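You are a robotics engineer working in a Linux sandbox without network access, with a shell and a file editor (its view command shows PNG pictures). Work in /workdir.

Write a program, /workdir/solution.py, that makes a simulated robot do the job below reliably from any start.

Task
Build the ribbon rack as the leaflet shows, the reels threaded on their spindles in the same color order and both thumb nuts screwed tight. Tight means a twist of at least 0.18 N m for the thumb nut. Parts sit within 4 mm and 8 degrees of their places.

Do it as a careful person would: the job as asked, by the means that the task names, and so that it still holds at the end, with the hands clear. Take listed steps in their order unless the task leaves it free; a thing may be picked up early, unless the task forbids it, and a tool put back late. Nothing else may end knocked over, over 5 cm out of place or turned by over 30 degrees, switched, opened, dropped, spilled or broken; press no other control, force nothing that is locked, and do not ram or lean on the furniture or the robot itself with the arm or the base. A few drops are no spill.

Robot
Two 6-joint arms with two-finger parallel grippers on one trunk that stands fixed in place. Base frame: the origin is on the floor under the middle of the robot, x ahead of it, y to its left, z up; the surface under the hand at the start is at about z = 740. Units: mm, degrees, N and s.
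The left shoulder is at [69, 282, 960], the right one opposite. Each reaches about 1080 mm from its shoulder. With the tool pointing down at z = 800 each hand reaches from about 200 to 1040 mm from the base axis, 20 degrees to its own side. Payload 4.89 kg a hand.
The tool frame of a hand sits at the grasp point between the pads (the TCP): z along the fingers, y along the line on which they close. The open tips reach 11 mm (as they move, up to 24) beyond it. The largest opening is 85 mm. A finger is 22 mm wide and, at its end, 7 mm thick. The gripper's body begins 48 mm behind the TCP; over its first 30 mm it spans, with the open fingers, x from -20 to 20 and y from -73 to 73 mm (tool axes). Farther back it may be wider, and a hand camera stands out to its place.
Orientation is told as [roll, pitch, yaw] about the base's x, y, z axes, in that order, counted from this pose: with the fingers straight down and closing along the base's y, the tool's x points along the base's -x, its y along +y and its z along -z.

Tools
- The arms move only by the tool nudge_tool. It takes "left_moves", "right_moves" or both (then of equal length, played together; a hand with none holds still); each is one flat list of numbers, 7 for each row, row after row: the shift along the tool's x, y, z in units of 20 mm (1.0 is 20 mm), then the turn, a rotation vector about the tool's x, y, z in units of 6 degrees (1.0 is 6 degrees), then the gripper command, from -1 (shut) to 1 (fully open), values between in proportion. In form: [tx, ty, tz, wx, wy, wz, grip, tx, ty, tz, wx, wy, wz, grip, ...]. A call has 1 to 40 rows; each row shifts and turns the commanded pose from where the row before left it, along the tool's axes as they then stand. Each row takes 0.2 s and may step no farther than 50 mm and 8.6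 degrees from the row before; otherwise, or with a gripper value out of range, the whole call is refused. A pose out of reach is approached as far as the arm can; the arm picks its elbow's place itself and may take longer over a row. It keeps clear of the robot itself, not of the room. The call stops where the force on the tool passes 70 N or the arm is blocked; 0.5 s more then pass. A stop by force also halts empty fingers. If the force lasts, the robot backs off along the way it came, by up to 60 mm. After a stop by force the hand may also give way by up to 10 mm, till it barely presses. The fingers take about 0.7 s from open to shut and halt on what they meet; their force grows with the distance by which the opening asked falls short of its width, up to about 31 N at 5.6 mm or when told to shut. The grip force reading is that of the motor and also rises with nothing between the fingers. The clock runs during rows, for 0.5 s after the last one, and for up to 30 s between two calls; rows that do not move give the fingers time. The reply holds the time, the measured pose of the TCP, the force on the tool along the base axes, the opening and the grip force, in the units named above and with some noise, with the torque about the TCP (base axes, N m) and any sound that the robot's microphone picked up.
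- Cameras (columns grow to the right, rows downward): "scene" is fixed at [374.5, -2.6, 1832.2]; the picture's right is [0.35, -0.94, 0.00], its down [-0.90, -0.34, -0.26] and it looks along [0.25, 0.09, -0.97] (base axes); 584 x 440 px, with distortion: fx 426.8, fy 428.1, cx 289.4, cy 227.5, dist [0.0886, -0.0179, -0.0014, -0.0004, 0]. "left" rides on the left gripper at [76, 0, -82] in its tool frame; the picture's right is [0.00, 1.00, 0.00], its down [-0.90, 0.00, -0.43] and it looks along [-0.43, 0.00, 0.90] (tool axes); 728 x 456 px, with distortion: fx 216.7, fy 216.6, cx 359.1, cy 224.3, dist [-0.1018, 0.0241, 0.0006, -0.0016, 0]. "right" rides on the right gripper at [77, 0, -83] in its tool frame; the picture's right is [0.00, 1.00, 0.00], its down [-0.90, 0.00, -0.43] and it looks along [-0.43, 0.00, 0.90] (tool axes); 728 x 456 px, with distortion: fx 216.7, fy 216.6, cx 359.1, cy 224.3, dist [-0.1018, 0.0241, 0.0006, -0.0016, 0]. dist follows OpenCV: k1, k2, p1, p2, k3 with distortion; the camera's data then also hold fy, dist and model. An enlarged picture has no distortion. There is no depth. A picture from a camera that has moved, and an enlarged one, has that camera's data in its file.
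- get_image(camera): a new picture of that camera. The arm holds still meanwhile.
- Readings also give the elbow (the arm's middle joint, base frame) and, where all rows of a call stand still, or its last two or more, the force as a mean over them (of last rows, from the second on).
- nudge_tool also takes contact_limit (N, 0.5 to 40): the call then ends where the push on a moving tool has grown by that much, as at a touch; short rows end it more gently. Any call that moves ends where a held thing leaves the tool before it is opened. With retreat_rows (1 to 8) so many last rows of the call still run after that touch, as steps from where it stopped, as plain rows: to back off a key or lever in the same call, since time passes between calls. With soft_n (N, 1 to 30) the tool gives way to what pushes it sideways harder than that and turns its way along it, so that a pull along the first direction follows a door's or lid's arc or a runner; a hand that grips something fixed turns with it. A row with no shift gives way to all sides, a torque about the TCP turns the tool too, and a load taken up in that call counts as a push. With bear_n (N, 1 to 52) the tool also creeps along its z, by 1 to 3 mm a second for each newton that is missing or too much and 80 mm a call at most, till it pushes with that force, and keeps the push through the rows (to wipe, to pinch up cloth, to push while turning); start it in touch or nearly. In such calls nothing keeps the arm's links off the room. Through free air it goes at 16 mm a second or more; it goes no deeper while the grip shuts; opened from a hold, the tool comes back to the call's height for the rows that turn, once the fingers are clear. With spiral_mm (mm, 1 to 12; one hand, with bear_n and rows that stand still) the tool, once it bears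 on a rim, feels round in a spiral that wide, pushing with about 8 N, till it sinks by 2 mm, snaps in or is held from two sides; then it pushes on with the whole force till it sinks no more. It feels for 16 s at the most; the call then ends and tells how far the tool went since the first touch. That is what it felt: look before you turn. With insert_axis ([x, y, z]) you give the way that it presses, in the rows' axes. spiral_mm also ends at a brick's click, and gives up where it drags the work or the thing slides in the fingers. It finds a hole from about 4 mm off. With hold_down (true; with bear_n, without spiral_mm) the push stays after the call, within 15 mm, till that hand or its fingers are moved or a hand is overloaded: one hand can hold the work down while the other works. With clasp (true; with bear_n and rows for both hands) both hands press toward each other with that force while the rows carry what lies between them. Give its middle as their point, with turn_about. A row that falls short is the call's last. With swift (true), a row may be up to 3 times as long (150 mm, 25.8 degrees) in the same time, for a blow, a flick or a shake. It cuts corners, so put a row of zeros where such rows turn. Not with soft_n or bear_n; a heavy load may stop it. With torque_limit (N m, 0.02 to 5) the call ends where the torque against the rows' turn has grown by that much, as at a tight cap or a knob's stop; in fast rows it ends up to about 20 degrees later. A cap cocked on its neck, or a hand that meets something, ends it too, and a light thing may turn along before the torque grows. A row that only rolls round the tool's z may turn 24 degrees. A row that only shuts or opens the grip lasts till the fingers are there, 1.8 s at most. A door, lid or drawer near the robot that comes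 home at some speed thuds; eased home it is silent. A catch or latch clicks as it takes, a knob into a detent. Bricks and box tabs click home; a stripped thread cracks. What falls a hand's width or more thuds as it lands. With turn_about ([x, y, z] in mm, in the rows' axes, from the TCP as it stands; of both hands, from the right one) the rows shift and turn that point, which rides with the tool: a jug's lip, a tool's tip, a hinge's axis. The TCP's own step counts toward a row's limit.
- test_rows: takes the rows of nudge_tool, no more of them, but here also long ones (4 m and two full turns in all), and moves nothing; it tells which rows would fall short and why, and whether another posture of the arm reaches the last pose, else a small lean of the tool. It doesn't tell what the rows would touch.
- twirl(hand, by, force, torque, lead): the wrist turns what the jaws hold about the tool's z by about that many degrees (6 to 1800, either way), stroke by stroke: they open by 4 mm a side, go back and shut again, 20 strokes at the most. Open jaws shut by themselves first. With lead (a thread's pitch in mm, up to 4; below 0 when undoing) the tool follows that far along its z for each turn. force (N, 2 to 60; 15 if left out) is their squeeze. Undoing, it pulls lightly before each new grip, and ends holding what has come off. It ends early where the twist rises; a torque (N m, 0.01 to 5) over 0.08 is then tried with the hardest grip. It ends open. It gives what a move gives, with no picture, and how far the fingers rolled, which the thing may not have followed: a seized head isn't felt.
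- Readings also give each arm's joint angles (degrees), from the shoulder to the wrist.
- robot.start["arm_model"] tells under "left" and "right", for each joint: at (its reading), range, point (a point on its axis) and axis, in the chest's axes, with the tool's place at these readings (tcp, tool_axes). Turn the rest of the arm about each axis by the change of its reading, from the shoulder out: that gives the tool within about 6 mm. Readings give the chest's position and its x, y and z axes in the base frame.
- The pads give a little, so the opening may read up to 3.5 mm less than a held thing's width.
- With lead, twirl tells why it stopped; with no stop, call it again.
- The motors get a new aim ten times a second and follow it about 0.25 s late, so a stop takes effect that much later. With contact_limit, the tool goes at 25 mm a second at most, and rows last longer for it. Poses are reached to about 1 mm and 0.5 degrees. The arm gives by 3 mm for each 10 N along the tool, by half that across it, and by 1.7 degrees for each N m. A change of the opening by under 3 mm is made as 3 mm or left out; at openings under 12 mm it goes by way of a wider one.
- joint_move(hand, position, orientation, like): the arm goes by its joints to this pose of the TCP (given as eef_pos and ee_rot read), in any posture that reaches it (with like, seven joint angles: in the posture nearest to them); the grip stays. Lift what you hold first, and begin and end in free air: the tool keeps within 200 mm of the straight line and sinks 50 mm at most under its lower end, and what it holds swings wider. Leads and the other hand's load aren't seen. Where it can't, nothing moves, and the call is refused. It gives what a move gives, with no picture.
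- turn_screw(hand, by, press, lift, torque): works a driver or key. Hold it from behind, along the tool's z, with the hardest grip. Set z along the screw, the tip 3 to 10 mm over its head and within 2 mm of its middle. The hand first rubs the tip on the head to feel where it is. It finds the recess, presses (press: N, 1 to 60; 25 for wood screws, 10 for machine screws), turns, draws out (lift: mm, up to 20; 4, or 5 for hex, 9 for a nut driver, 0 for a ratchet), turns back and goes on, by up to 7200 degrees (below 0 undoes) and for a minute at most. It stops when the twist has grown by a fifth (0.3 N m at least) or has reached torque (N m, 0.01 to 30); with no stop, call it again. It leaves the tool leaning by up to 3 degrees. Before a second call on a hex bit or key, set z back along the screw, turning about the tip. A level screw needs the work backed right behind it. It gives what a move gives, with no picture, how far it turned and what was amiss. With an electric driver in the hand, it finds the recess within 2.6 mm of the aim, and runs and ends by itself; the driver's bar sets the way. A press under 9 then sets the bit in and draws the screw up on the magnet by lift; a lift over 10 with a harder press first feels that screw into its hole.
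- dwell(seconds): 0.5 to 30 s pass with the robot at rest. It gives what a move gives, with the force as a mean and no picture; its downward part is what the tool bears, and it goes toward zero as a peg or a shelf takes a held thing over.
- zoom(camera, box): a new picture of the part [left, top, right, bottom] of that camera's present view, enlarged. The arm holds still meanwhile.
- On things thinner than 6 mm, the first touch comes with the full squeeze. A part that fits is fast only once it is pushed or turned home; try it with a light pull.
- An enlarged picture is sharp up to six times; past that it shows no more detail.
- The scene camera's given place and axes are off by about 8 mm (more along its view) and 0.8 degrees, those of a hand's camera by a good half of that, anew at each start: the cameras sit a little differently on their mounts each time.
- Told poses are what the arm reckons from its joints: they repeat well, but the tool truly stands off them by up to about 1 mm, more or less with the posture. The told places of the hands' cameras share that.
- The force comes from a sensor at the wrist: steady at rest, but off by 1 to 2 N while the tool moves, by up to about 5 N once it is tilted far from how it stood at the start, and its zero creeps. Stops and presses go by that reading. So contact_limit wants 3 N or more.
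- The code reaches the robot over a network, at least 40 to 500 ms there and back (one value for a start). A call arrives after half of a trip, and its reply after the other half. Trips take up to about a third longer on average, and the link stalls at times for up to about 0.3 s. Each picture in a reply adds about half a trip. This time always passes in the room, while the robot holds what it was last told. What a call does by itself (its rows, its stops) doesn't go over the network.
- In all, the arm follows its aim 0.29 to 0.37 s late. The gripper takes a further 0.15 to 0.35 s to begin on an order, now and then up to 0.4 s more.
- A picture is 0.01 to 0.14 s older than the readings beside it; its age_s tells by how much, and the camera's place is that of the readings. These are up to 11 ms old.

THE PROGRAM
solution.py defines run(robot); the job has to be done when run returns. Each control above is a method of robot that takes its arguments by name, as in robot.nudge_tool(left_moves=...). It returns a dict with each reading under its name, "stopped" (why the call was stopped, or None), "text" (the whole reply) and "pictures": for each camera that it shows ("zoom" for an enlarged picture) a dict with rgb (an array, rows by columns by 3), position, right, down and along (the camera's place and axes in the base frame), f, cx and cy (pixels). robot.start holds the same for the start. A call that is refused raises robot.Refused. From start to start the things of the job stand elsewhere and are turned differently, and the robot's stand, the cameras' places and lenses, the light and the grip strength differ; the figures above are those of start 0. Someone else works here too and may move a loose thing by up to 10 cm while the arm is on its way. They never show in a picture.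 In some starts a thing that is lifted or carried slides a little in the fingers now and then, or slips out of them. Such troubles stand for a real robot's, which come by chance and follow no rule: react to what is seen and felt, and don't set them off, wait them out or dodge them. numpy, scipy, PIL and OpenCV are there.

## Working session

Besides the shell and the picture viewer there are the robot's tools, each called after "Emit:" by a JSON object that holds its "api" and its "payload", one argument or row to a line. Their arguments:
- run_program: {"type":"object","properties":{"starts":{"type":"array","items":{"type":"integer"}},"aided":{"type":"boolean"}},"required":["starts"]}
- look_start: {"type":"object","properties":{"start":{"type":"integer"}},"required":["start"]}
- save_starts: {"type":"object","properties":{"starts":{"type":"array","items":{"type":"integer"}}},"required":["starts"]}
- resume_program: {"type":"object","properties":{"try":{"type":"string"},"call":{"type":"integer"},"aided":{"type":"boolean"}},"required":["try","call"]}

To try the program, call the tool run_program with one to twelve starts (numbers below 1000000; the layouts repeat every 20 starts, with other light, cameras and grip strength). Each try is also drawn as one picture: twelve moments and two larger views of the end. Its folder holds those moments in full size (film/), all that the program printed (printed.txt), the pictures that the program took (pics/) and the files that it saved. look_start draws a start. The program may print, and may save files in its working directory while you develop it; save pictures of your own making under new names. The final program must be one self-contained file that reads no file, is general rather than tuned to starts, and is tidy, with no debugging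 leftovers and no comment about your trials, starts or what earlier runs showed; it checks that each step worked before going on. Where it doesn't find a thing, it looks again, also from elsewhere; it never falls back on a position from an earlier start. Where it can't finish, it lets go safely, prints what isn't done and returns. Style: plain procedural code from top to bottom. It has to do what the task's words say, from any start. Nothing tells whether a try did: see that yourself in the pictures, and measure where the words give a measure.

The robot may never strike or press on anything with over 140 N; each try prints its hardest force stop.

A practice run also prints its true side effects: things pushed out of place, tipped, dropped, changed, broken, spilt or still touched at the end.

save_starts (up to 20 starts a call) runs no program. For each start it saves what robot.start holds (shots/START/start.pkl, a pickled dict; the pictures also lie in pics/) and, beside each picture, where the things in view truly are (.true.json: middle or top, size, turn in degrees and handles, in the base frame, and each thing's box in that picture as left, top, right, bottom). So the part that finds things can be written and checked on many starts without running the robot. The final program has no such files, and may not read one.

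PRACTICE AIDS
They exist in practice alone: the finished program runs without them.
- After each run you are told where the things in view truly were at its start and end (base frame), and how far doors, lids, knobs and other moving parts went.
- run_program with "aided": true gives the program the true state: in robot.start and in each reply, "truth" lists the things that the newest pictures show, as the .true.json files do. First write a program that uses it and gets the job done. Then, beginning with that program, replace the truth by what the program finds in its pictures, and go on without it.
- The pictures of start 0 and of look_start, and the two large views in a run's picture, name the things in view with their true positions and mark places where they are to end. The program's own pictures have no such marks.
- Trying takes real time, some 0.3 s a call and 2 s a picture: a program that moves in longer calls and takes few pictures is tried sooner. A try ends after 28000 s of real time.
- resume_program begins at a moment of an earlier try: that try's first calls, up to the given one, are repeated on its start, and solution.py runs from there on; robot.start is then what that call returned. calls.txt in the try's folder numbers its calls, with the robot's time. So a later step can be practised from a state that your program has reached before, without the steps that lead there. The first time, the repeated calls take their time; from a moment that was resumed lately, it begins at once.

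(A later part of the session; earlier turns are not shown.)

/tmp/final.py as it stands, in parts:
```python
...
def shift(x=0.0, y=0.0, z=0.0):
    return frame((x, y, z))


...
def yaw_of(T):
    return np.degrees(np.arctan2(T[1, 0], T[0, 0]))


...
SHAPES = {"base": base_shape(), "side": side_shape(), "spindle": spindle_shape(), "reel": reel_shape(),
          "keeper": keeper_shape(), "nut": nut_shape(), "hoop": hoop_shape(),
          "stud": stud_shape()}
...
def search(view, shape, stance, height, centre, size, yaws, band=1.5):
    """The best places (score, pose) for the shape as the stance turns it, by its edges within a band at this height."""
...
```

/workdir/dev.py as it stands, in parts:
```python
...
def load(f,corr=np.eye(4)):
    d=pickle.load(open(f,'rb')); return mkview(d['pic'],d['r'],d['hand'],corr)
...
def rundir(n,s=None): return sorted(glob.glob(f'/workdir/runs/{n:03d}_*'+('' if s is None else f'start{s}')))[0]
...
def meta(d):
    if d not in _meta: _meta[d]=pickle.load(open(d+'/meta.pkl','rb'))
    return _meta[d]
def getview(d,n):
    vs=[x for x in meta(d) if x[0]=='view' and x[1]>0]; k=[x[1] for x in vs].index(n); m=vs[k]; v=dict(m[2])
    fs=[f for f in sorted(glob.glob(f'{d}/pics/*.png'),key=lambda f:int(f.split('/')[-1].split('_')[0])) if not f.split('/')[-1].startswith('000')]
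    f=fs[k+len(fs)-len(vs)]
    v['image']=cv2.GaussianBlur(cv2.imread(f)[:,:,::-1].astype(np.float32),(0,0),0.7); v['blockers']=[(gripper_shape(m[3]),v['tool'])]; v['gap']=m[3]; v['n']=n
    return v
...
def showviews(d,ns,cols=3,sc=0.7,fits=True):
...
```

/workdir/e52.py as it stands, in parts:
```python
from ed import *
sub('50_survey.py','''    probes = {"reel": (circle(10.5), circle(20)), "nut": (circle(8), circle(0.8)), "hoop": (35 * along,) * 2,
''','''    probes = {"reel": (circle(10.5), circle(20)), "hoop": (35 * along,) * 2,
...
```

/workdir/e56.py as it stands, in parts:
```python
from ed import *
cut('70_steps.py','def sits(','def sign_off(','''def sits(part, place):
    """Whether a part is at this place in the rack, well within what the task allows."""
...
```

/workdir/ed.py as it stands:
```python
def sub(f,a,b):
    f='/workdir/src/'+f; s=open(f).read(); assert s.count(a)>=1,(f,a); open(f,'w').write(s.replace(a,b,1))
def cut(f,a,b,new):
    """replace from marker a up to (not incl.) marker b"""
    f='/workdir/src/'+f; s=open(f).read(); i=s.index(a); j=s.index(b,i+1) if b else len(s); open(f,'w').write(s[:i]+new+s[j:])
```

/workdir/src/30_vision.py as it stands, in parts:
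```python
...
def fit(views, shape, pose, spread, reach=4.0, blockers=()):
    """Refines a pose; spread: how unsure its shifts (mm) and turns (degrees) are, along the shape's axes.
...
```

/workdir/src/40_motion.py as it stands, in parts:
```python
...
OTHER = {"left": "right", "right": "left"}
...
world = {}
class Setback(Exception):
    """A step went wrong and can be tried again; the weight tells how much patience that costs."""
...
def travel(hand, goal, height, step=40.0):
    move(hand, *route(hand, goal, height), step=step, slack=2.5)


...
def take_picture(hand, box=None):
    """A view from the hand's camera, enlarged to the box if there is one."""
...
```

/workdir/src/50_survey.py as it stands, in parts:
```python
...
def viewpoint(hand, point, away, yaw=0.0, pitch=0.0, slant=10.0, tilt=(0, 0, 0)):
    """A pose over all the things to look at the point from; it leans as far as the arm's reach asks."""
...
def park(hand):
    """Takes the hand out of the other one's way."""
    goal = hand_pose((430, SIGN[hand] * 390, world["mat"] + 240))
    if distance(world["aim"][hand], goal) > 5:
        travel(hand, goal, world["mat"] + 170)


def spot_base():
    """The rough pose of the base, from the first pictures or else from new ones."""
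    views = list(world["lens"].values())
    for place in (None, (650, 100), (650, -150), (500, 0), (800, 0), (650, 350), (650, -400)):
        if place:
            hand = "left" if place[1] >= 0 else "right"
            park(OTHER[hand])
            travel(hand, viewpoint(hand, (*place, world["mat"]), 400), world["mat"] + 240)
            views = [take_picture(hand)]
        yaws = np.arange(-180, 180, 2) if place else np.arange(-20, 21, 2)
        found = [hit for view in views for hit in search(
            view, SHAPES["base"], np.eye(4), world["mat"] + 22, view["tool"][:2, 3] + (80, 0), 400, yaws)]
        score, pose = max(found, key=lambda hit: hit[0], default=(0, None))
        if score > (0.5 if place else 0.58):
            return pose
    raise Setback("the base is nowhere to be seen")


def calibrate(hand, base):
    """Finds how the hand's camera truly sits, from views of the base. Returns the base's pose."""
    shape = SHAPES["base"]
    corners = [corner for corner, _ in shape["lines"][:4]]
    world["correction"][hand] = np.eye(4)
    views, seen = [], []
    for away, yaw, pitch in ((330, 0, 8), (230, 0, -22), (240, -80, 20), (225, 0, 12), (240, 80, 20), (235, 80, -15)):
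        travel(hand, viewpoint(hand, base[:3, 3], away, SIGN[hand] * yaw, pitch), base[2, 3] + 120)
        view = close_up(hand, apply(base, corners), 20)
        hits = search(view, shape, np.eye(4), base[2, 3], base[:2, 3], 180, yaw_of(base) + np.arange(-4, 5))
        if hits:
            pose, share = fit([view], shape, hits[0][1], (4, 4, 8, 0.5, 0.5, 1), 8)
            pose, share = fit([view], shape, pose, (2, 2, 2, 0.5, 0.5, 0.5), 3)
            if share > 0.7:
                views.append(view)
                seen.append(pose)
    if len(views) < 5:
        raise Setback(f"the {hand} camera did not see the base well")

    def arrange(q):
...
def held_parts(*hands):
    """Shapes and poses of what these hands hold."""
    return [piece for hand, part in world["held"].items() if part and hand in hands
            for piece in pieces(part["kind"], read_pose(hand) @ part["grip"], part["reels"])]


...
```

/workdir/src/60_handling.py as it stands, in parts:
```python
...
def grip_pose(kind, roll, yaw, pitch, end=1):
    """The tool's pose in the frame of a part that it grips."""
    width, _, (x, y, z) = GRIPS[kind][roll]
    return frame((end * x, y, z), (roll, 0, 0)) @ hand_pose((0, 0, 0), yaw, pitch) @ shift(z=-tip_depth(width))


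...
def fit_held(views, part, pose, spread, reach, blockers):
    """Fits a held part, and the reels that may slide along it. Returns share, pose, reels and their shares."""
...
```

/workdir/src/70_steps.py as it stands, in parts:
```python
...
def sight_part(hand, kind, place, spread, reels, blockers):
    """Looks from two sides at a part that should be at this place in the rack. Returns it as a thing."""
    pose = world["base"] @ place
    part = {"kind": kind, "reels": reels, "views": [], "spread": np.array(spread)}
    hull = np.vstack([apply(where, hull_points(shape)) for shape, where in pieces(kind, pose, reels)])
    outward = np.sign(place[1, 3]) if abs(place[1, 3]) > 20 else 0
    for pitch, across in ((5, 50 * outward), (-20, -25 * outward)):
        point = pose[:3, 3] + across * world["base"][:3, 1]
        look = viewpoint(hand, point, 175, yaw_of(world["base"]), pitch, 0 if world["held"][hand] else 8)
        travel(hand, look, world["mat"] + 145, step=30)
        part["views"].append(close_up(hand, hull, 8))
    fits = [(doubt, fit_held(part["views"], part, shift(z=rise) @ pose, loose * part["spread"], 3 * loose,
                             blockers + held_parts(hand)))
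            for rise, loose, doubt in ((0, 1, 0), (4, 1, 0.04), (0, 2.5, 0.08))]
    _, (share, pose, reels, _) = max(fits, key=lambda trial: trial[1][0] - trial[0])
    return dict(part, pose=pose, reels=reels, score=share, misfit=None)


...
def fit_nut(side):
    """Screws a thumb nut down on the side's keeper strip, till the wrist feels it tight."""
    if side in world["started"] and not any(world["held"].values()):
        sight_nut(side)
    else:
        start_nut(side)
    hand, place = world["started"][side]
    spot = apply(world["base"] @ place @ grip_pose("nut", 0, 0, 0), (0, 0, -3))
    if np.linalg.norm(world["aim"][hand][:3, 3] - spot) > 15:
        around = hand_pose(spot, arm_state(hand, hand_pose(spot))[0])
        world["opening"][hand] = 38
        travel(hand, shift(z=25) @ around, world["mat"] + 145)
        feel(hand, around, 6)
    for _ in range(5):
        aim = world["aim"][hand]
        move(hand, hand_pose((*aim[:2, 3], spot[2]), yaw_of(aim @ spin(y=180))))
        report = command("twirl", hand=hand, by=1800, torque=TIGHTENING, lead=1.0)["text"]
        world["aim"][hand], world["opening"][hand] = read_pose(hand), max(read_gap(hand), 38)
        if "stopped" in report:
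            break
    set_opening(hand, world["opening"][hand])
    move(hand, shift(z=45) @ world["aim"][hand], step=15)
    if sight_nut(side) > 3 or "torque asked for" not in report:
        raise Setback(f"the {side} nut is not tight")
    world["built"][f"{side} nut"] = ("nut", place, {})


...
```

```bash
cd /workdir; awk '/=== step 7/{f=1} f' runs/047_start311/log.txt | cut -c1-420 | head -70; cat dev.py
```

```text
[432 907s] === step 7 fit_nut ('right',)
[436 912s] examine left nut@675,187,762 t0 0.80 -> ('nut@675,188,762 t0 0.96', 1.0)
[436 912s] choose_grip 24 [ -0.     0.    15.09  -0.    -0.   -15.  ] room 8
[440 920s]   call nudge_tool left {'contact_limit': 6} [674.7, 188.3, 778.2] F [-0.6, -0.2, -0.2] M [0.03, -0.08, 0.02] gap 34.7 | 
[442 924s] pick left nut@675,188,762 t0 0.86 [674.6  188.2  762.36   0.     0.03   0.  ] gap 25.5 share 0.96
[444 928s] find_base [735.34   2.73 770.69   0.     0.    -0.03] 0.99
[448 933s] sight_part stud [-0.17  0.58  3.99 -0.08 -0.   -0.  ] 0.9
[451 938s] measure_held left nut [  0.27   0.27 -15.73  -0.02   0.01  -0.01] 0.96
[453 941s] measure_held left nut [  0.3    0.42 -15.41   0.01  -0.01  -0.01] 1.0
[455 943s] measure_held left nut [  0.41   0.51 -15.69   0.05   0.06   0.02] 1.0
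[457 946s] measure_held left nut [  0.4    0.73 -15.35   0.04   0.05   0.01] 0.99
[457 946s] line_up left err [-0.04  0.1   0.37] [-0.25  0.09 -0.16]
[458 950s]   call nudge_tool left {'contact_limit': 3} [748.2, -65.9, 872.4] F [-0.2, 0.1, -1.1] M [-0.01, -0.02, 0.01] gap 25.5 | stopped in row 10 (left hand): touch; the commanded pose now lies on the row's line, as far along as the tool got
[458 950s] lower high -0.63
[459 954s]   call nudge_tool left {'bear_n': 3} [749.3, -65.8, 866.4] F [-3.4, 0.0, 1.5] M [0.07, -0.04, -0.33] gap 25.5 | 
[460 954s] measure_held left nut [ -1.02   1.14 -11.99  -0.07   1.32   0.07] 0.98
[461 962s]   call nudge_tool left {'bear_n': 3} [749.4, -65.0, 866.2] F [-2.2, -2.1, 2.8] M [-0.05, -0.18, 0.04] gap 25.5 | 
[464 1030s]   call twirl left {'hand': 'left', 'by': 1800, 'torque': 0.25, 'lead': 1.0} [749.0, -66.7, 867.2] F [-0.5, 0.0, -0.7] M [0.02, -0.07, 0.02] gap 38.4 | fingers rolled: 920.0 / strokes: 6
[466 1101s]   call twirl left {'hand': 'left', 'by': 1800, 'torque': 0.25, 'lead': 1.0} [749.0, -66.5, 868.5] F [-0.3, -0.2, -0.2] M [0.04, -0.05, 0.03] gap 38.4 | fingers rolled: 900.0 / strokes: 6
[468 1106s]   call twirl left {'hand': 'left', 'by': 1800, 'torque': 0.25, 'lead': 1.0} [748.9, -66.1, 871.9] F [-0.7, -0.2, -0.3] M [0.04, -0.1, 0.01] gap 0.0 | fingers rolled: 0.0 / strokes: 0 / stopped: the jaws are shut, and hold nothing
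[474 1118s] sight_part nut [-0.15  0.05 -1.4   0.29 -0.41  0.  ] 0.96
[474 1118s] SETBACK the right nut is not tight
[480 1125s] sight_part nut [ 0.36  0.05 -1.75  0.79 -0.35 -0.  ] 0.95
[482 1130s]   call nudge_tool left {'contact_limit': 6} [748.1, -65.3, 868.9] F [-0.4, -0.2, -0.3] M [0.04, -0.06, 0.04] gap 38.1 | 
[484 1134s]   call twirl left {'hand': 'left', 'by': 1800, 'torque': 0.25, 'lead': 1.0} [748.0, -65.9, 871.6] F [-0.2, -0.4, -0.4] M [0.08, -0.05, 0.02] gap 0.0 | fingers rolled: 0.0 / strokes: 0 / stopped: the grip shut on nothing
[490 1142s] sight_part nut [ 0.03  0.01 -1.56 -0.19  0.12  0.  ] 0.97
[490 1142s] SETBACK the right nut is not tight
[496 1149s] sight_part nut [-0.14 -0.2  -0.85  0.39 -0.11 -0.  ] 0.97
[498 1154s]   call nudge_tool left {'contact_limit': 6} [748.4, -65.7, 869.3] F [-0.6, -0.4, 0.0] M [0.09, -0.1, 0.03] gap 38.1 | 
[500 1159s]   call twirl left {'hand': 'left', 'by': 1800, 'torque': 0.25, 'lead': 1.0} [748.3, -65.5, 871.5] F [-0.4, 0.1, 0.1] M [0.01, -0.05, 0.03] gap 0.0 | fingers rolled: 0.0 / strokes: 0 / stopped: the jaws are shut, and hold nothing
[506 1168s] sight_part nut [ 0.56  0.01 -1.98 -0.72  0.5  -0.  ] 0.96
[506 1168s] SETBACK the right nut is not tight
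[512 1175s] sight_part nut [-0.41 -0.07 -1.77  0.24 -0.19 -0.  ] 0.94
[514 1180s]   call nudge_tool left {'contact_limit': 6} [748.7, -66.6, 869.3] F [-0.6, -0.2, -0.1] M [0.05, -0.1, 0.02] gap 38.1 | 
[516 1184s]   call twirl left {'hand': 'left', 'by': 1800, 'torque': 0.25, 'lead': 1.0} [748.7, -66.5, 871.5] F [-0.7, -0.2, -0.1] M [0.08, -0.11, 0.03] gap 0.0 | fingers rolled: 0.0 / strokes: 0 / stopped: the jaws are shut, and hold nothing
[522 1192s] sight_part nut [-0.17  0.3  -1.12  0.18 -0.22 -0.  ] 0.93
[522 1192s] SETBACK the right nut is not tight
[528 1200s] sight_part nut [ 0.25 -0.11 -1.47  0.35  0.14 -0.  ] 0.94
[530 1204s]   call nudge_tool left {'contact_limit': 6} [748.6, -65.3, 869.5] F [-0.4, -0.2, 0.6] M [0.06, -0.06, 0.03] gap 38.1 | 
[532 1209s]   call twirl left {'hand': 'left', 'by': 1800, 'torque': 0.25, 'lead': 1.0} [749.1, -64.9, 871.8] F [-0.8, -0.3, 0.0] M [0.06, -0.12, 0.02] gap 0.0 | fingers rolled: 0.0 / strokes: 0 / stopped: the jaws are shut, and hold nothing
[538 1218s] sight_part nut [-0.06  0.04 -1.71  0.35 -0.09 -0.  ] 0.92
[538 1218s] SETBACK the right nut is not tight
[544 1225s] sight_part nut [ 0.37 -0.13 -2.39  0.87  0.75  0.  ] 0.98
[546 1230s]   call nudge_tool left {'contact_limit': 6} [748.4, -66.1, 869.1] F [-0.9, 0.0, 0.1] M [0.03, -0.13, 0.03] gap 38.1 | 
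[548 1234s]   call twirl left {'hand': 'left', 'by': 1800, 'torque': 0.25, 'lead': 1.0} [748.3, -66.6, 871.5] F [-1.0, -0.2, 0.4] M [0.04, -0.15, 0.02] gap 0.0 | fingers rolled: 0.0 / strokes: 0 / stopped: the jaws are shut, and hold nothing
[554 1243s] sight_part nut [-0.35 -0.03 -1.73  0.55 -0.23 -0.  ] 0.96
[554 1243s] SETBACK the right nut is not tight
[560 1250s] sight_part nut [ 0.22  0.09 -1.52  0.41  0.05 -0.  ] 0.95
[562 1255s]   call nudge_tool left {'contact_limit': 6} [749.2, -65.6, 868.8] F [-1.1, 0.1, 0.6] M [0.02, -0.15, 0.02] gap 38.1 | 
[564 1258s]   call twirl left {'hand': 'left', 'by': 1800, 'torque': 0.25, 'lead': 1.0} [750.1, -66.0, 871.9] F [-1.2, 0.2, 0.0] M [0.0, -0.16, 0.02] gap 0.0 | fingers rolled: 0.0 / strokes: 0 / stopped: the grip shut on nothing
[570 1267s] sight_part nut [-0.12 -0.11 -1.74 -0.07 -0.11 -0.  ] 0.95
[570 1267s] SETBACK the right nut is not tight
[576 1274s] sight_part nut [ 0.13  0.1  -1.27  0.3  -0.03  0.  ] 0.96
[578 1279s]   call nudge_tool left {'contact_limit': 6} [748.2, -65.9, 870.9] F [-0.9, 0.0, 0.5] M [0.03, -0.12, 0.02] gap 38.1 | 
[580 1284s]   call twirl left {'hand': 'left', 'by': 1800, 'torque': 0.25, 'lead': 1.0} [748.2, -65.8, 871.5] F [-1.2, -0.2, 0.1] M [0.06, -0.18, 0.02] gap 0.0 | fingers rolled: 0.0 / strokes: 0 / stopped: the jaws are shut, and hold nothing
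[586 1292s] sight_part nut [-0.2  -0.23 -1.75  0.63 -0.25 -0.  ] 0.96
[586 1292s] SETBACK the right nut is not tight
[592 1299s] sight_part nut [ 0.09  0.08 -1.17  0.5  -0.05 -0.  ] 0.96
[594 1304s]   call nudge_tool left {'contact_limit': 6} [749.0, -65.6, 869.8] F [-0.3, -0.2, 0.6] M [0.04, -0.04, 0.04] gap 38.1 | 
[596 1308s]   call twirl left {'hand': 'left', 'by': 1800, 'torque': 0.25, 'lead': 1.0} [747.6, -65.8, 871.5] F [-1.0, -0.3, 0.4] M [0.08, -0.15, 0.01] gap 0.0 | fingers rolled: 0.0 / strokes: 0 / stopped: the grip shut on nothing
[602 1317s] sight_part nut [-0.04  0.03 -1.52  0.3  -0.08 -0.  ] 0.96
[602 1317s] SETBACK the right nut is not tight
[608 1324s] sight_part nut [-0.07 -0.05 -1.5   0.87 -0.3  -0.  ] 0.96
[610 1329s]   call nudge_tool left {'contact_limit': 6} [749.2, -66.3, 869.7] F [-0.6, -0.3, 0.7] M [0.07, -0.09, 0.02] gap 38.1 | 
[612 1351s]   call twirl left {'hand': 'left', 'by': 1800, 'torque': 0.25, 'lead': 1.0} [746.1, -66.4, 871.6] F [-1.1, 0.1, 0.1] M [0.02, -0.15, 0.02] gap 0.0 | fingers rolled: 100.0 / strokes: 2 / stopped: the grip shut on nothing
[618 1361s] sight_part nut [ 0.06 -0.16 -1.81  0.24 -0.32  0.  ] 0.93
[618 1361s] SETBACK the right nut is not tight
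[624 1368s] sight_part nut [ 0.21  0.   -2.06  0.53 -0.01  0.  ] 0.92
[626 1373s]   call nudge_tool left {'contact_limit': 6} [748.8, -66.4, 868.6] F [-1.3, 0.0, 0.8] M [0.04, -0.17, 0.04] gap 38.1 | 
[628 1378s]   call twirl left {'hand': 'left', 'by': 1800, 'torque': 0.25, 'lead': 1.0} [748.7, -66.4, 871.3] F [-1.4, 0.1, 0.3] M [0.04, -0.23, 0.02] gap 0.0 | fingers rolled: 0.0 / strokes: 0 / stopped: the grip shut on nothing
import glob,pickle,numpy as np,cv2
src=''.join(open(f).read() for f in sorted(glob.glob('/workdir/src/[0-8]*.py')))
exec(compile(src,'src','exec'))
np.set_printoptions(precision=2,suppress=True,linewidth=170)
def tool_of(r,h):
    T=np.eye(4); T[:3,:3]=Rotation.from_euler('xyz',r[h+'_ee_rot'],degrees=True).as_matrix()@np.diag([-1.,1,-1]); T[:3,3]=r[h+'_eef_pos']; return T
def told(pic):
    T=np.eye(4); T[:3,:3]=np.stack([pic['right'],pic['down'],pic['along']],1); u,_,v=np.linalg.svd(T[:3,:3]); T[:3,:3]=u@v; T[:3,3]=pic['position']; return T
def mkview(pic,r=None,h=None,corr=np.eye(4)):
    v=dict(image=cv2.GaussianBlur(pic['rgb'].astype(np.float32),(0,0),0.7),pose=told(pic)@corr,f=pic['f'],fy=pic.get('fy',pic['f']),cx=pic['cx'],cy=pic['cy'],dist=pic.get('dist',np.zeros(5)),blockers=[],rgb=pic['rgb'])
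    if h: v['tool']=tool_of(r,h); v['blockers']=[(gripper_shape(r[h+'_finger_gap']),v['tool'])]; v['hand']=h
    return v
def load(f,corr=np.eye(4)):
    d=pickle.load(open(f,'rb')); return mkview(d['pic'],d['r'],d['hand'],corr)
def draw(view,items,sc=1,blockers=()):
    im=cv2.resize(np.clip(view['image'],0,255).astype(np.uint8)[:,:,::-1],None,fx=sc,fy=sc,interpolation=cv2.INTER_CUBIC).copy()
    for shape,pose in items:
        e=find_edges(view,shape,pose,1.0,blockers)
        if e is None: continue
        ok=np.abs(nearest(edge_errors(e,view,pose)))<np.maximum(0.5,0.8/e['scale'])
        for p,o in zip(e['pixels'],ok): cv2.circle(im,tuple(int(x) for x in ((p+.5)*sc-.5)*16),14,(0,255,0) if o else (0,0,255),-1,cv2.LINE_AA,4)
    return im
def tile(ims,cols,f='v/m.png',sc=1):
    if sc!=1: ims=[cv2.resize(i,None,fx=sc,fy=sc,interpolation=cv2.INTER_AREA) for i in ims]
    h=max(i.shape[0] for i in ims);w=max(i.shape[1] for i in ims); rows=(len(ims)+cols-1)//cols
    M=np.zeros((rows*h,cols*w,3),np.uint8)
    for k,i in enumerate(ims): M[k//cols*h:k//cols*h+i.shape[0],k%cols*w:k%cols*w+i.shape[1]]=i
    cv2.imwrite(f,M)
def unproj(view,uv,z=None,x=None,y=None):
    d=view['pose'][:3,:3]@[(uv[0]-view['cx'])/view['f'],(uv[1]-view['cy'])/view['f'],1]; o=view['pose'][:3,3]
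    k,val=(2,z) if z is not None else (0,x) if x is not None else (1,y)
    return o+d*(val-o[k])/d[k]
def six(q): return frame(q[:3],q[3:6])
C11={'left':six([1.46,2.13,-0.08,-0.42,-0.12,0]),'right':six([2.19,-3.34,-9.05,0.14,0.02,0.31])}
def ortho(view,origin,u,v,w,h,res=0.15,grid=10):
    a=(np.arange(int(w/res))*res-w/2); b=(np.arange(int(h/res))*res-h/2)
    P=np.array(origin,float)+a[None,:,None]*np.array(u)+b[:,None,None]*np.array(v)
    im=np.clip(sample(view,project(view,P)),0,255).astype(np.uint8)[:,:,::-1].copy()
    for x in np.arange(-200,200,grid):
        i=int(round((x+w/2)/res)); j=int(round((x+h/2)/res))
        if 0<=i<im.shape[1]: im[::4,i]=(0,255,0); cv2.putText(im,str(x),(i+1,10),0,0.35,(0,0,255),1)
        if 0<=j<im.shape[0]: im[j,::4]=(0,255,0); cv2.putText(im,str(x),(0,j-1),0,0.35,(0,0,255),1)
    return im
def rundir(n,s=None): return sorted(glob.glob(f'/workdir/runs/{n:03d}_*'+('' if s is None else f'start{s}')))[0]
_meta={}
def meta(d):
    if d not in _meta: _meta[d]=pickle.load(open(d+'/meta.pkl','rb'))
    return _meta[d]
def getview(d,n):
    vs=[x for x in meta(d) if x[0]=='view' and x[1]>0]; k=[x[1] for x in vs].index(n); m=vs[k]; v=dict(m[2])
    fs=[f for f in sorted(glob.glob(f'{d}/pics/*.png'),key=lambda f:int(f.split('/')[-1].split('_')[0])) if not f.split('/')[-1].startswith('000')]
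    f=fs[k+len(fs)-len(vs)]
    v['image']=cv2.GaussianBlur(cv2.imread(f)[:,:,::-1].astype(np.float32),(0,0),0.7); v['blockers']=[(gripper_shape(m[3]),v['tool'])]; v['gap']=m[3]; v['n']=n
    return v
def label(im,t): cv2.putText(im,str(t),(4,20),0,0.7,(0,0,255),2); return im
def showviews(d,ns,cols=3,sc=0.7,fits=True):
    ims=[]
    for n in ns:
        dd,n=(n if isinstance(n,tuple) else (d,n))
        v=getview(dd,n); last={}
        for x in meta(dd):
            if fits and x[0]=='fit' and n in x[1]: last[x[2]]=max(last.get(x[2],(0,)),(x[5],pieces(x[2],x[4],x[7] if len(x)>7 else {})),key=lambda t:t[0])
        ims.append(label(draw(v,[p for l in last.values() if l[0] for p in l[1]]),n))
    tile(ims,cols,sc=sc)
def fitdims(builder,p0,views,pose,free6=(),reach=1.5,it=4):
    """fit shape dims p (and pose dofs) to views"""
    p=np.r_[p0,np.zeros(len(free6))].astype(float); n=len(p0)
    def P(p):
        s=np.zeros(6); s[list(free6)]=p[n:]; return pose@six(s)
    def cost(p,w):
        t=0;c=0
        for v in views:
            e=find_edges(v,builder(*p[:n]),P(p),reach)
            if e is None: continue
            er=nearest(edge_errors(e,v,P(p))); t+=np.exp(-(er/w)**2).sum(); c+=len(er)
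        return -t/c
    from scipy.optimize import minimize
    for w in (0.7,0.35):
        r=minimize(cost,p,args=(w,),method='Nelder-Mead',options=dict(initial_simplex=np.vstack([p,p+0.4*np.eye(len(p))]),xatol=0.02,fatol=1e-3,maxfev=500)); p=r.x
    return p,-r.fun,P(p)
```

```bash
cd /workdir; grep -h "sight_part stud" runs/04[5-7]*/log.txt | awk '{print $0}' | sed 's/.*stud//' | tr -d '[]' | awk '{printf "%s/%s ", $3,$7} END{print ""}'; echo; grep -h "sight_part nut" runs/04[5-7]*/log.txt | sed 's/.*nut//' | tr -d '[]' | awk '{printf "%s/%s ", $3,$7} END{print ""}'; echo; grep -h "torque asked" runs/047*/log.txt | cut -c1-200 | head; grep -h "calibrate\|sight_part\|find_base" runs/047_start311/log.txt | head -30
python3 - <<'EOF'
from dev import *
d=rundir(47,311)
ns=[x[1] for x in meta(d) if x[0]=='view']
print([n for n in ns if 440<n<480])
showviews(d,[446,448,472,474],cols=2,sc=0.9)
EOF
```

```text
-0.02/0.9 -0./0.93 -0./0.91 -0.01/0.95 0.01/0.88 -0.02/0.93 -0./0.9 -0.01/0.99 0.01/0.94 -0.02/0.96 -0.01/0.93 0./0.96 -0.04/0.98 -0.01/0.93 0./0.93 -0.02/0.95 -0./0.93 0./0.95 0./0.94 0.02/0.96 -0.03/0.92 0.02/0.9 0.01/0.99 0./0.93 -0.01/0.95 -0.02/0.87 -0.02/0.89 -0.02/0.97 0./0.92 -0./0.88 -0.01/0.95 0.02/0.97 -0.01/0.91 -0.01/0.94 -0./0.97 -0.02/0.98 -0.01/0.94 0.01/0.96 -0./0.95 -0./0.96 0.03/0.9 0./0.97 0./0.91 0.02/0.97 -0.01/0.99 -0.01/0.95 3.99/0.9 -0.04/0.91 0.04/0.88 -0.01/0.95 0./0.96 0.02/0.9 -0.01/0.97 -0.03/0.95 0./0.97 -0.01/0.91 0.01/0.97 0.02/0.93 0./0.93 -0./0.98 0.03/0.97 

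-0.45/0.89 1.33/0.95 0.74/0.96 -0.18/0.97 0.01/0.94 0.25/0.88 -0.57/0.9 0.57/0.94 -0.09/0.94 0.12/0.88 0.93/0.94 0.97/0.91 0.71/0.91 1.06/0.95 -0.27/0.94 0.29/0.96 -0.11/0.94 -1.24/0.92 -0.12/0.94 -0.02/0.91 0.44/0.93 0.83/0.97 0.38/0.94 0.32/0.96 0.18/0.95 0.84/0.94 0.56/0.95 0.12/0.94 0.28/0.93 0.44/0.94 0.71/0.93 0.17/0.93 0.38/0.96 -0.38/0.95 0.05/0.94 -0.42/0.92 0.12/0.96 0.26/0.95 -0./0.94 0.36/0.97 -0.63/0.92 0.55/0.97 0.26/0.96 -0.14/0.95 0.7/0.95 -0.01/0.91 -1.4/0.96 -1.75/0.95 -1.56/0.97 -0.85/0.97 -1.98/0.96 -1.77/0.94 -1.12/0.93 -1.47/0.94 -1.71/0.92 -2.39/0.98 -1.73/0.96 -1.52/0.95 -1.74/0.95 -1.27/0.96 -1.75/0.96 -1.17/0.96 -1.52/0.96 -1.5/0.96 -1.81/0.93 -2.06/0.92 -1.47/0.96 0.57/0.93 0.22/0.95 0.15/0.87 -0.36/0.87 -0.36/0.95 -0.2/0.94 -0.64/0.93 0.51/0.98 -0.64/0.9 -0.01/0.97 0.05/0.95 0.18/0.93 -0.41/0.96 -0.19/0.93 

[462 1084s]   call twirl right {'hand': 'right', 'by': 1800, 'torque': 0.25, 'lead': 1.0} [742.3, -116.4, 864.3] F [0.7, -0.3, 0.2] M [0.05, 0.1, -0.01] gap 38.4 | fingers rolled: 103.0 / strokes: 3 /
[587 1612s]   call twirl right {'hand': 'right', 'by': 1800, 'torque': 0.25, 'lead': 1.0} [747.0, 20.2, 865.4] F [0.6, -0.7, 0.1] M [0.11, 0.08, 0.0] gap 38.4 | fingers rolled: 103.0 / strokes: 3 / st
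[476 1168s]   call twirl right {'hand': 'right', 'by': 1800, 'torque': 0.25, 'lead': 1.0} [799.1, -168.8, 865.1] F [-0.2, 0.7, -1.2] M [-0.09, -0.05, -0.02] gap 39.2 | fingers rolled: 88.0 / strokes: 
[515 1397s]   call twirl right {'hand': 'right', 'by': 1800, 'torque': 0.25, 'lead': 1.0} [797.4, -31.4, 865.2] F [0.3, 0.4, 0.2] M [-0.06, 0.03, 0.01] gap 38.4 | fingers rolled: 106.0 / strokes: 3 / 
[458 1136s]   call twirl left {'hand': 'left', 'by': 1800, 'torque': 0.25, 'lead': 1.0} [749.3, -119.1, 865.1] F [0.5, 0.9, -0.5] M [-0.13, 0.07, 0.02] gap 39.2 | fingers rolled: 109.0 / strokes: 3 / 
[494 1367s]   call twirl left {'hand': 'left', 'by': 1800, 'torque': 0.25, 'lead': 1.0} [748.5, 18.2, 865.6] F [0.4, 0.4, 0.4] M [-0.05, 0.05, 0.01] gap 38.0 | fingers rolled: 104.0 / strokes: 3 / sto
[451 1033s]   call twirl right {'hand': 'right', 'by': 1800, 'torque': 0.25, 'lead': 1.0} [697.9, -119.1, 864.3] F [-1.2, -0.4, 0.3] M [0.02, -0.15, 0.0] gap 38.4 | fingers rolled: 106.0 / strokes: 3 
[489 1244s]   call twirl right {'hand': 'right', 'by': 1800, 'torque': 0.25, 'lead': 1.0} [699.8, 18.6, 865.4] F [-1.4, -0.5, 0.1] M [0.06, -0.17, 0.01] gap 39.3 | fingers rolled: 87.0 / strokes: 3 / 
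[466 1155s]   call twirl left {'hand': 'left', 'by': 1800, 'torque': 0.25, 'lead': 1.0} [648.3, -69.1, 865.8] F [-0.2, 0.8, 0.1] M [-0.12, -0.04, 0.0] gap 38.7 | fingers rolled: 131.0 / strokes: 3 / s
[504 1378s]   call twirl left {'hand': 'left', 'by': 1800, 'torque': 0.25, 'lead': 1.0} [647.3, 67.7, 865.6] F [0.3, 0.7, 0.0] M [-0.08, 0.03, 0.0] gap 38.7 | fingers rolled: 101.0 / strokes: 3 / stop
[13 26s] calibrate right [-1.71  3.41  5.28 -0.07  0.72  0.73] [735.43  -0.2  770.11   0.     0.    -0.05]
[35 90s] calibrate left [ 1.    3.85  4.69  0.2  -0.2  -0.31] [735.25   0.21 770.24   0.     0.     0.09]
[52 140s] find_base [735.52   0.12 770.7    0.     0.     0.06] 0.98
[68 182s] sight_part side [-0.96  2.87 -0.25  0.01 -0.24  0.21] 0.93 TE [0.2 0.  1. ]
[80 209s] find_base [735.15   2.61 770.3    0.     0.     0.  ] 0.99
[93 231s] sight_part side [ 0.05 -0.02  0.27 -0.6  -0.09 -0.06] 0.95 TE [0.7 0.3 1.1]
[232 503s] find_base [735.08   2.97 771.19   0.     0.     0.02] 0.96
[245 532s] sight_part spindle [ 0.12 -0.54  0.63  0.    0.04  0.18] 0.9 TE [0.1 0.1 1.3] 24.9 46.0 -24.9 -45.9
[361 764s] find_base [735.33   2.78 771.07   0.     0.    -0.02] 0.97
[376 797s] sight_part spindle [ 0.39 -1.03  0.12  0.    0.17  0.19] 0.92 TE [0.9 1.2 0.7] 24.5 46.0 -25.5 -46.7
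[388 825s] find_base [735.3    2.54 770.94   0.     0.    -0.01] 0.89
[394 833s] sight_part side [ 0.27  0.39 -0.01 -0.1  -0.    0.08] 0.95 TE [ 0.1 -0.1  1.4]
[406 854s] sight_part keeper [-0.57 -0.3  -0.03 -0.33  0.01 -0.1 ] 0.98 TE [0.5 0.6 1.2]
[418 883s] find_base [735.26   3.   770.67   0.     0.    -0.03] 0.89
[422 888s] sight_part side [ 0.06 -0.52  0.02 -0.54  0.01 -0.02] 0.95 TE [0.9 0.2 1.2]
[432 907s] sight_part keeper [-0.36 -0.49 -0.03 -0.32  0.06 -0.07] 0.94 TE [ 0.5 -0.   0.9]
[444 928s] find_base [735.34   2.73 770.69   0.     0.    -0.03] 0.99
[448 933s] sight_part stud [-0.17  0.58  3.99 -0.08 -0.   -0.  ] 0.9
[474 1118s] sight_part nut [-0.15  0.05 -1.4   0.29 -0.41  0.  ] 0.96
[480 1125s] sight_part nut [ 0.36  0.05 -1.75  0.79 -0.35 -0.  ] 0.95
[490 1142s] sight_part nut [ 0.03  0.01 -1.56 -0.19  0.12  0.  ] 0.97
[496 1149s] sight_part nut [-0.14 -0.2  -0.85  0.39 -0.11 -0.  ] 0.97
[506 1168s] sight_part nut [ 0.56  0.01 -1.98 -0.72  0.5  -0.  ] 0.96
[512 1175s] sight_part nut [-0.41 -0.07 -1.77  0.24 -0.19 -0.  ] 0.94
[522 1192s] sight_part nut [-0.17  0.3  -1.12  0.18 -0.22 -0.  ] 0.93
[528 1200s] sight_part nut [ 0.25 -0.11 -1.47  0.35  0.14 -0.  ] 0.94
[538 1218s] sight_part nut [-0.06  0.04 -1.71  0.35 -0.09 -0.  ] 0.92
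[544 1225s] sight_part nut [ 0.37 -0.13 -2.39  0.87  0.75  0.  ] 0.98
[554 1243s] sight_part nut [-0.35 -0.03 -1.73  0.55 -0.23 -0.  ] 0.96
[560 1250s] sight_part nut [ 0.22  0.09 -1.52  0.41  0.05 -0.  ] 0.95
[444, 446, 448, 451, 453, 455, 457, 460, 472, 474, 478]
```

View /workdir/v/m.png

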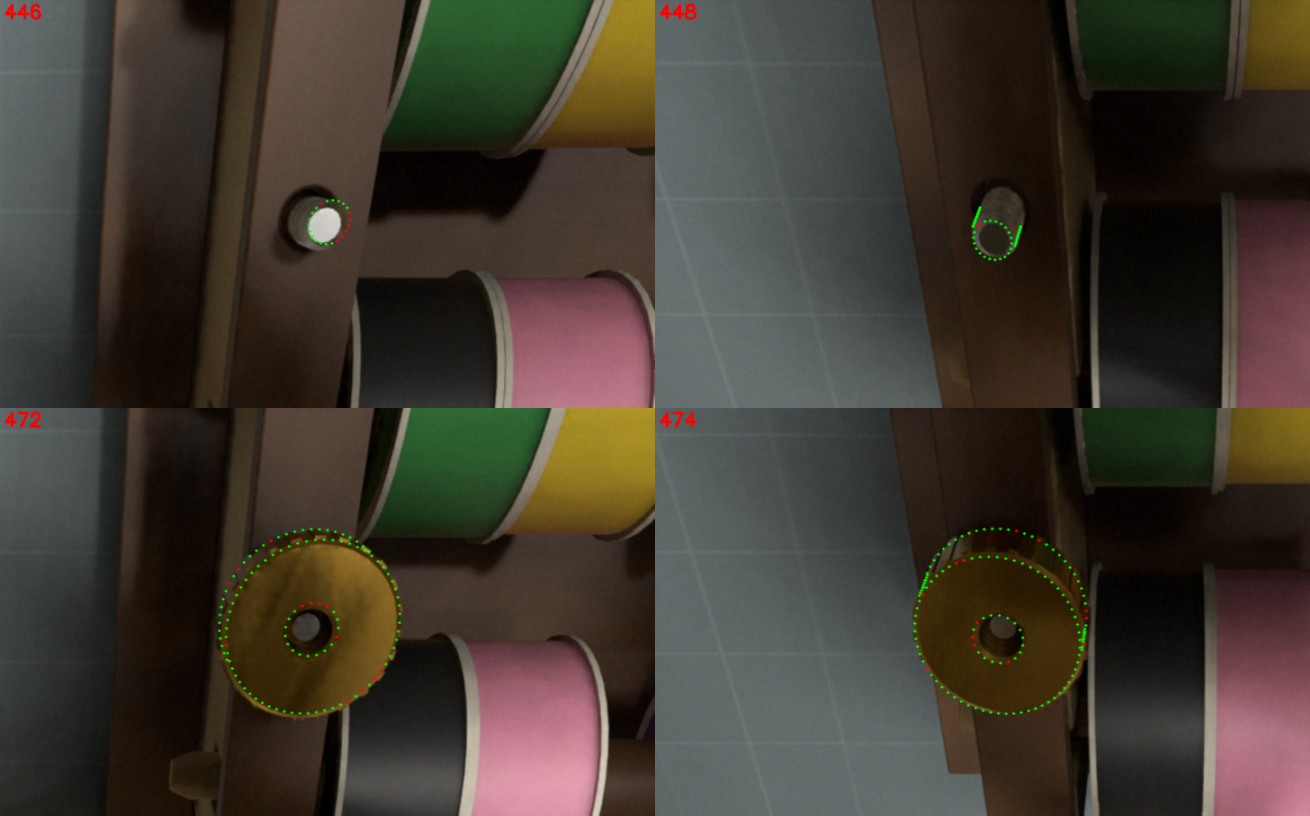

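```bash
cd /workdir; python3 - <<'EOF'
from dev import *
d=rundir(47,307)
for x in meta(d):
    if x[0]=='fit' and x[2]=='base' and x[1][0]<75: print(x[1],round(x[5],2),x[4][:3,3],x[3][:3,3])
ns=[x[1] for x in meta(d) if x[0]=='view' and 22<x[1]<=35]
print(ns)
showviews(d,ns,cols=3,sc=0.75)
EOF
```

```text
[3] 0.98 [736.8  -55.32 759.58] [738.3 -57.5 770. ]
[3] 0.98 [736.81 -55.31 759.61] [736.8  -55.32 759.58]
[5] 0.99 [742.13 -54.52 762.05] [734.55 -51.25 770.  ]
[5] 0.99 [742.13 -54.52 762.06] [742.13 -54.52 762.05]
[7] 0.98 [739.33 -50.43 759.5 ] [735.8 -52.5 770. ]
[7] 0.98 [739.33 -50.42 759.49] [739.33 -50.43 759.5 ]
[9] 0.99 [736.27 -54.54 759.19] [732.05 -51.25 770.  ]
[9] 0.99 [736.29 -54.54 759.19] [736.27 -54.54 759.19]
[11] 0.96 [729.66 -50.79 759.26] [733.3 -50.  770. ]
[11] 0.96 [729.67 -50.78 759.27] [729.66 -50.79 759.26]
[13] 1.0 [731.14 -56.81 761.31] [733.3  -56.25 770.  ]
[13] 1.0 [731.15 -56.81 761.31] [731.14 -56.81 761.31]
[25] 0.95 [739.12 -47.16 755.83] [740.64 -43.52 769.85]
[25] 0.94 [739.15 -47.17 755.84] [739.12 -47.16 755.83]
[27] 0.96 [745.31 -46.15 759.45] [740.64 -42.27 769.85]
[27] 0.97 [745.31 -46.14 759.46] [745.31 -46.15 759.45]
[29] 0.47 [738.72 -51.86 758.83] [733.14 -48.52 769.85]
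[29] 1.0 [740.42 -52.81 755.38] [738.72 -51.86 758.83]
[31] 0.39 [731.36 -40.16 773.86] [733.14 -42.27 769.85]
[31] 0.4 [731.48 -40.15 773.88] [731.36 -40.16 773.86]
[33] 0.49 [725.14 -52.79 772.79] [726.89 -49.77 769.85]
[33] 0.49 [725.14 -52.83 772.75] [725.14 -52.79 772.79]
[35] 0.92 [731.84 -39.5  758.37] [726.89 -41.02 769.85]
[35] 0.92 [731.84 -39.48 758.37] [731.84 -39.5  758.37]
[40] 0.97 [736.76 -55.22 759.7 ] [738.3  -57.5  769.85]
[40] 0.97 [736.78 -55.21 759.72] [736.76 -55.22 759.7 ]
[42] 0.99 [742.17 -54.4  761.98] [734.55 -51.25 769.85]
[42] 0.99 [742.17 -54.4  761.99] [742.17 -54.4  761.98]
[44] 0.96 [739.32 -50.21 759.35] [742.05 -46.25 769.85]
[44] 0.96 [739.31 -50.22 759.33] [739.32 -50.21 759.35]
[46] 0.99 [736.37 -54.56 759.2 ] [733.3  -52.5  769.85]
[46] 1.0 [736.39 -54.54 759.21] [736.37 -54.56 759.2 ]
[48] 0.97 [729.47 -51.11 759.47] [732.05 -51.25 769.85]
[48] 0.98 [729.5  -51.1  759.46] [729.47 -51.11 759.47]
[50] 1.0 [730.63 -56.76 761.39] [732.05 -56.25 769.85]
[50] 1.0 [730.64 -56.76 761.41] [730.63 -56.76 761.39]
[62] 0.96 [739.05 -47.15 755.74] [740.47 -44.68 769.49]
[62] 0.96 [739.09 -47.15 755.76] [739.05 -47.15 755.74]
[64] 0.97 [745.41 -45.91 759.47] [740.47 -42.18 769.49]
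[64] 0.96 [745.42 -45.9  759.48] [745.41 -45.91 759.47]
[66] 1.0 [740.46 -52.87 755.46] [732.97 -49.68 769.49]
[66] 0.99 [740.48 -52.89 755.46] [740.46 -52.87 755.46]
[68] 0.39 [731.29 -40.24 773.86] [732.97 -42.18 769.49]
[68] 0.39 [731.38 -40.24 773.88] [731.29 -40.24 773.86]
[70] 0.42 [725.39 -49.28 773.02] [726.72 -49.68 769.49]
[70] 0.42 [725.41 -49.27 773.  ] [725.39 -49.28 773.02]
[72] 0.49 [731.21 -43.08 760.18] [726.72 -49.68 769.49]
[72] 0.71 [732.03 -40.48 758.06] [731.21 -43.08 760.18]
[25, 27, 29, 31, 33, 35]
```

View /workdir/v/m.png

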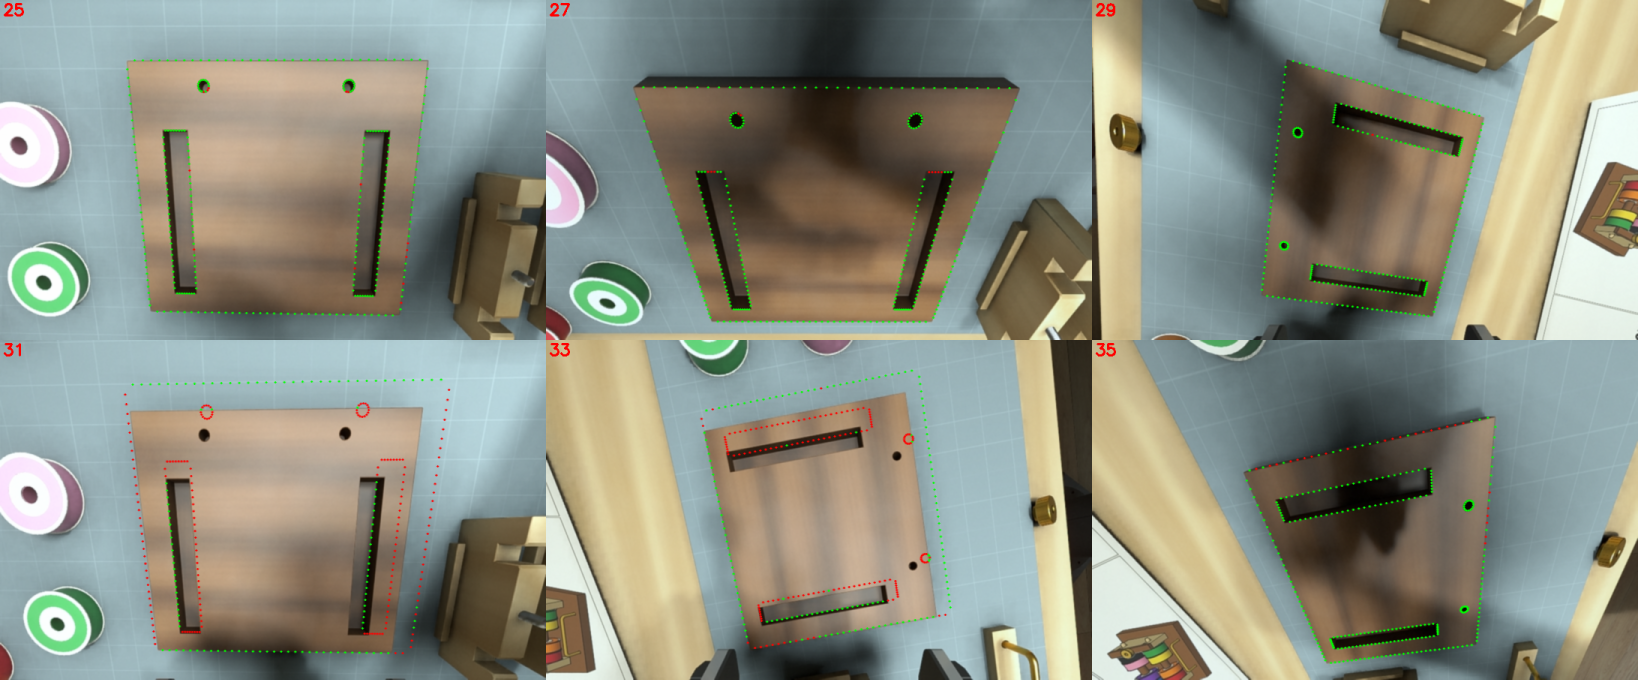

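```bash
cd /workdir; grep -h "calibrate" runs/0[34]*/log.txt | sed 's/.*calibrate//' | tr -d '[]' | awk '{print $2,$3,$4,$5,$6,$7}' | sort -u | python3 -c "
import sys,numpy as np
a=np.loadtxt(sys.stdin); print(len(a),a.std(0).round(2),a.min(0),a.max(0))"
python3 - <<'EOF'
from ed import sub,cut
cut('50_survey.py','def spot_base():','def calibrate(','''def seek_base(view, height, centre, size, yaws):
    """The best place (score, pose) for the base, which an uncalibrated camera may show well off its height."""
    hits = [hit for off in range(-24, 25, 8)
            for hit in search(view, SHAPES["base"], np.eye(4), height + off, centre, size, yaws)[:1]]
    return max(hits, key=lambda hit: hit[0], default=(0, None))


def spot_base():
    """The rough pose of the base, from the first pictures or else from new ones."""
    views, top = list(world["lens"].values()), world["mat"] + 22
    for place in (None, (650, 100), (650, -150), (500, 0), (800, 0), (650, 350), (650, -400)):
        if place:
            hand = "left" if place[1] >= 0 else "right"
            park(OTHER[hand])
            travel(hand, viewpoint(hand, (*place, world["mat"]), 400), world["mat"] + 240)
            views = [take_picture(hand)]
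        yaws = np.arange(-180, 180, 3) if place else np.arange(-20, 21, 2)
        score, pose = max((seek_base(view, top, view["tool"][:2, 3] + (80, 0), 400, yaws) for view in views),
                          key=lambda hit: hit[0])
        if score > (0.5 if place else 0.58):
            return shift(z=top - pose[2, 3]) @ pose
    raise Setback("the base is nowhere to be seen")


''')
sub('50_survey.py','''        hits = search(view, shape, np.eye(4), base[2, 3], base[:2, 3], 180, yaw_of(base) + np.arange(-4, 5))
        if hits:
            pose, share = fit([view], shape, hits[0][1], (4, 4, 8, 0.5, 0.5, 1), 8)''','''        score, pose = seek_base(view, base[2, 3], base[:2, 3], 180, yaw_of(base) + np.arange(-4, 5))
        if score:
            pose, share = fit([view], shape, pose, (4, 4, 8, 0.5, 0.5, 1), 8)''')
sub('70_steps.py','''    fits = [(doubt, fit_held(part["views"], part, shift(z=rise) @ pose, loose * part["spread"], 3 * loose,
                             blockers + held_parts(hand)))
            for rise, loose, doubt in ((0, 1, 0), (4, 1, 0.04), (0, 2.5, 0.08))]''','''    fits = [(doubt, fit_held(part["views"], part, shift(z=rise * spread[2]) @ pose, loose * part["spread"], 3 * loose,
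                             blockers + held_parts(hand)))
            for rise, loose, doubt in ((0, 1, 0), (2.7, 1, 0.04), (0, 2.5, 0.08))]''')
sub('70_steps.py','grip_pose("nut", 0, 0, 0), (0, 0, -3))','grip_pose("nut", 0, 0, 0), (0, 0, -2))')
EOF
cat > t_cal.py <<'EOF'
from dev import *
import sys,time
from multiprocessing import Pool
def job(d):
    cv2.setNumThreads(1)
    m=meta(d); out=[]
    vs=[x for x in m if x[0]=='view' and x[1]>0]
    ns=[x[1][0] for x in m if x[0]=='fit' and x[2]=='base'][:24:2]
    w=pickle.load(open(d+'/ck1.pkl','rb')) if glob.glob(d+'/ck1.pkl') else pickle.load(open(d+'/world.pkl','rb'))
    base=w['base']; shape=SHAPES['base']
    t0=time.time()
    for n in ns:
        v=getview(d,n)
        for off in (0,-9,9):
            vv=dict(v,pose=v['pose']@shift(z=off))
            sc,pose=seek_base(vv,base[2,3],base[:2,3],180,yaw_of(base)+np.arange(-4,5))
            pose,s=fit([vv],shape,pose,(4,4,8,.5,.5,1),8); pose,s=fit([vv],shape,pose,(2,2,2,.5,.5,.5),3)
            out.append((sc,s))
    o=np.array(out)
    return d[-12:],o[:,0].min().round(2),np.sort(o[:,1])[:3].round(2),round((time.time()-t0)/len(o),2)
if __name__=='__main__':
    with Pool(4) as p:
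        for r in p.imap(job,sorted(glob.glob('runs/047*'))): print(r,flush=True)
EOF
nproc; timeout 560 python3 t_cal.py
```

```text
153 [2.92 2.78 5.53 0.26 0.31 0.32] [ -5.84  -7.17 -12.92  -0.77  -0.84  -0.68] [ 9.46  8.2  16.47  0.66  0.73  0.9 ]
2
('047_start302', np.float64(0.78), array([0.87, 0.88, 0.88]), 2.3)
('047_start303', np.float64(0.7), array([0.95, 0.95, 0.95]), 2.28)
('047_start305', np.float64(0.77), array([0.95, 0.95, 0.95]), 2.26)
('047_start307', np.float64(0.74), array([0.92, 0.92, 0.93]), 2.22)
('047_start311', np.float64(0.69), array([0.89, 0.9 , 0.91]), 2.32)
('047_start314', np.float64(0.82), array([0.83, 0.83, 0.84]), 2.34)
('047_start316', np.float64(0.62), array([0.95, 0.96, 0.96]), 2.32)
('047_start319', np.float64(0.69), array([0.94, 0.94, 0.94]), 2.3)
('047_start322', np.float64(0.73), array([0.95, 0.95, 0.95]), 2.31)
('047_start328', np.float64(0.68), array([0.88, 0.88, 0.88]), 2.31)
('047_start330', np.float64(0.65), array([0.86, 0.86, 0.88]), 2.33)
('047_start333', np.float64(0.65), array([0.84, 0.84, 0.85]), 2.31)
```

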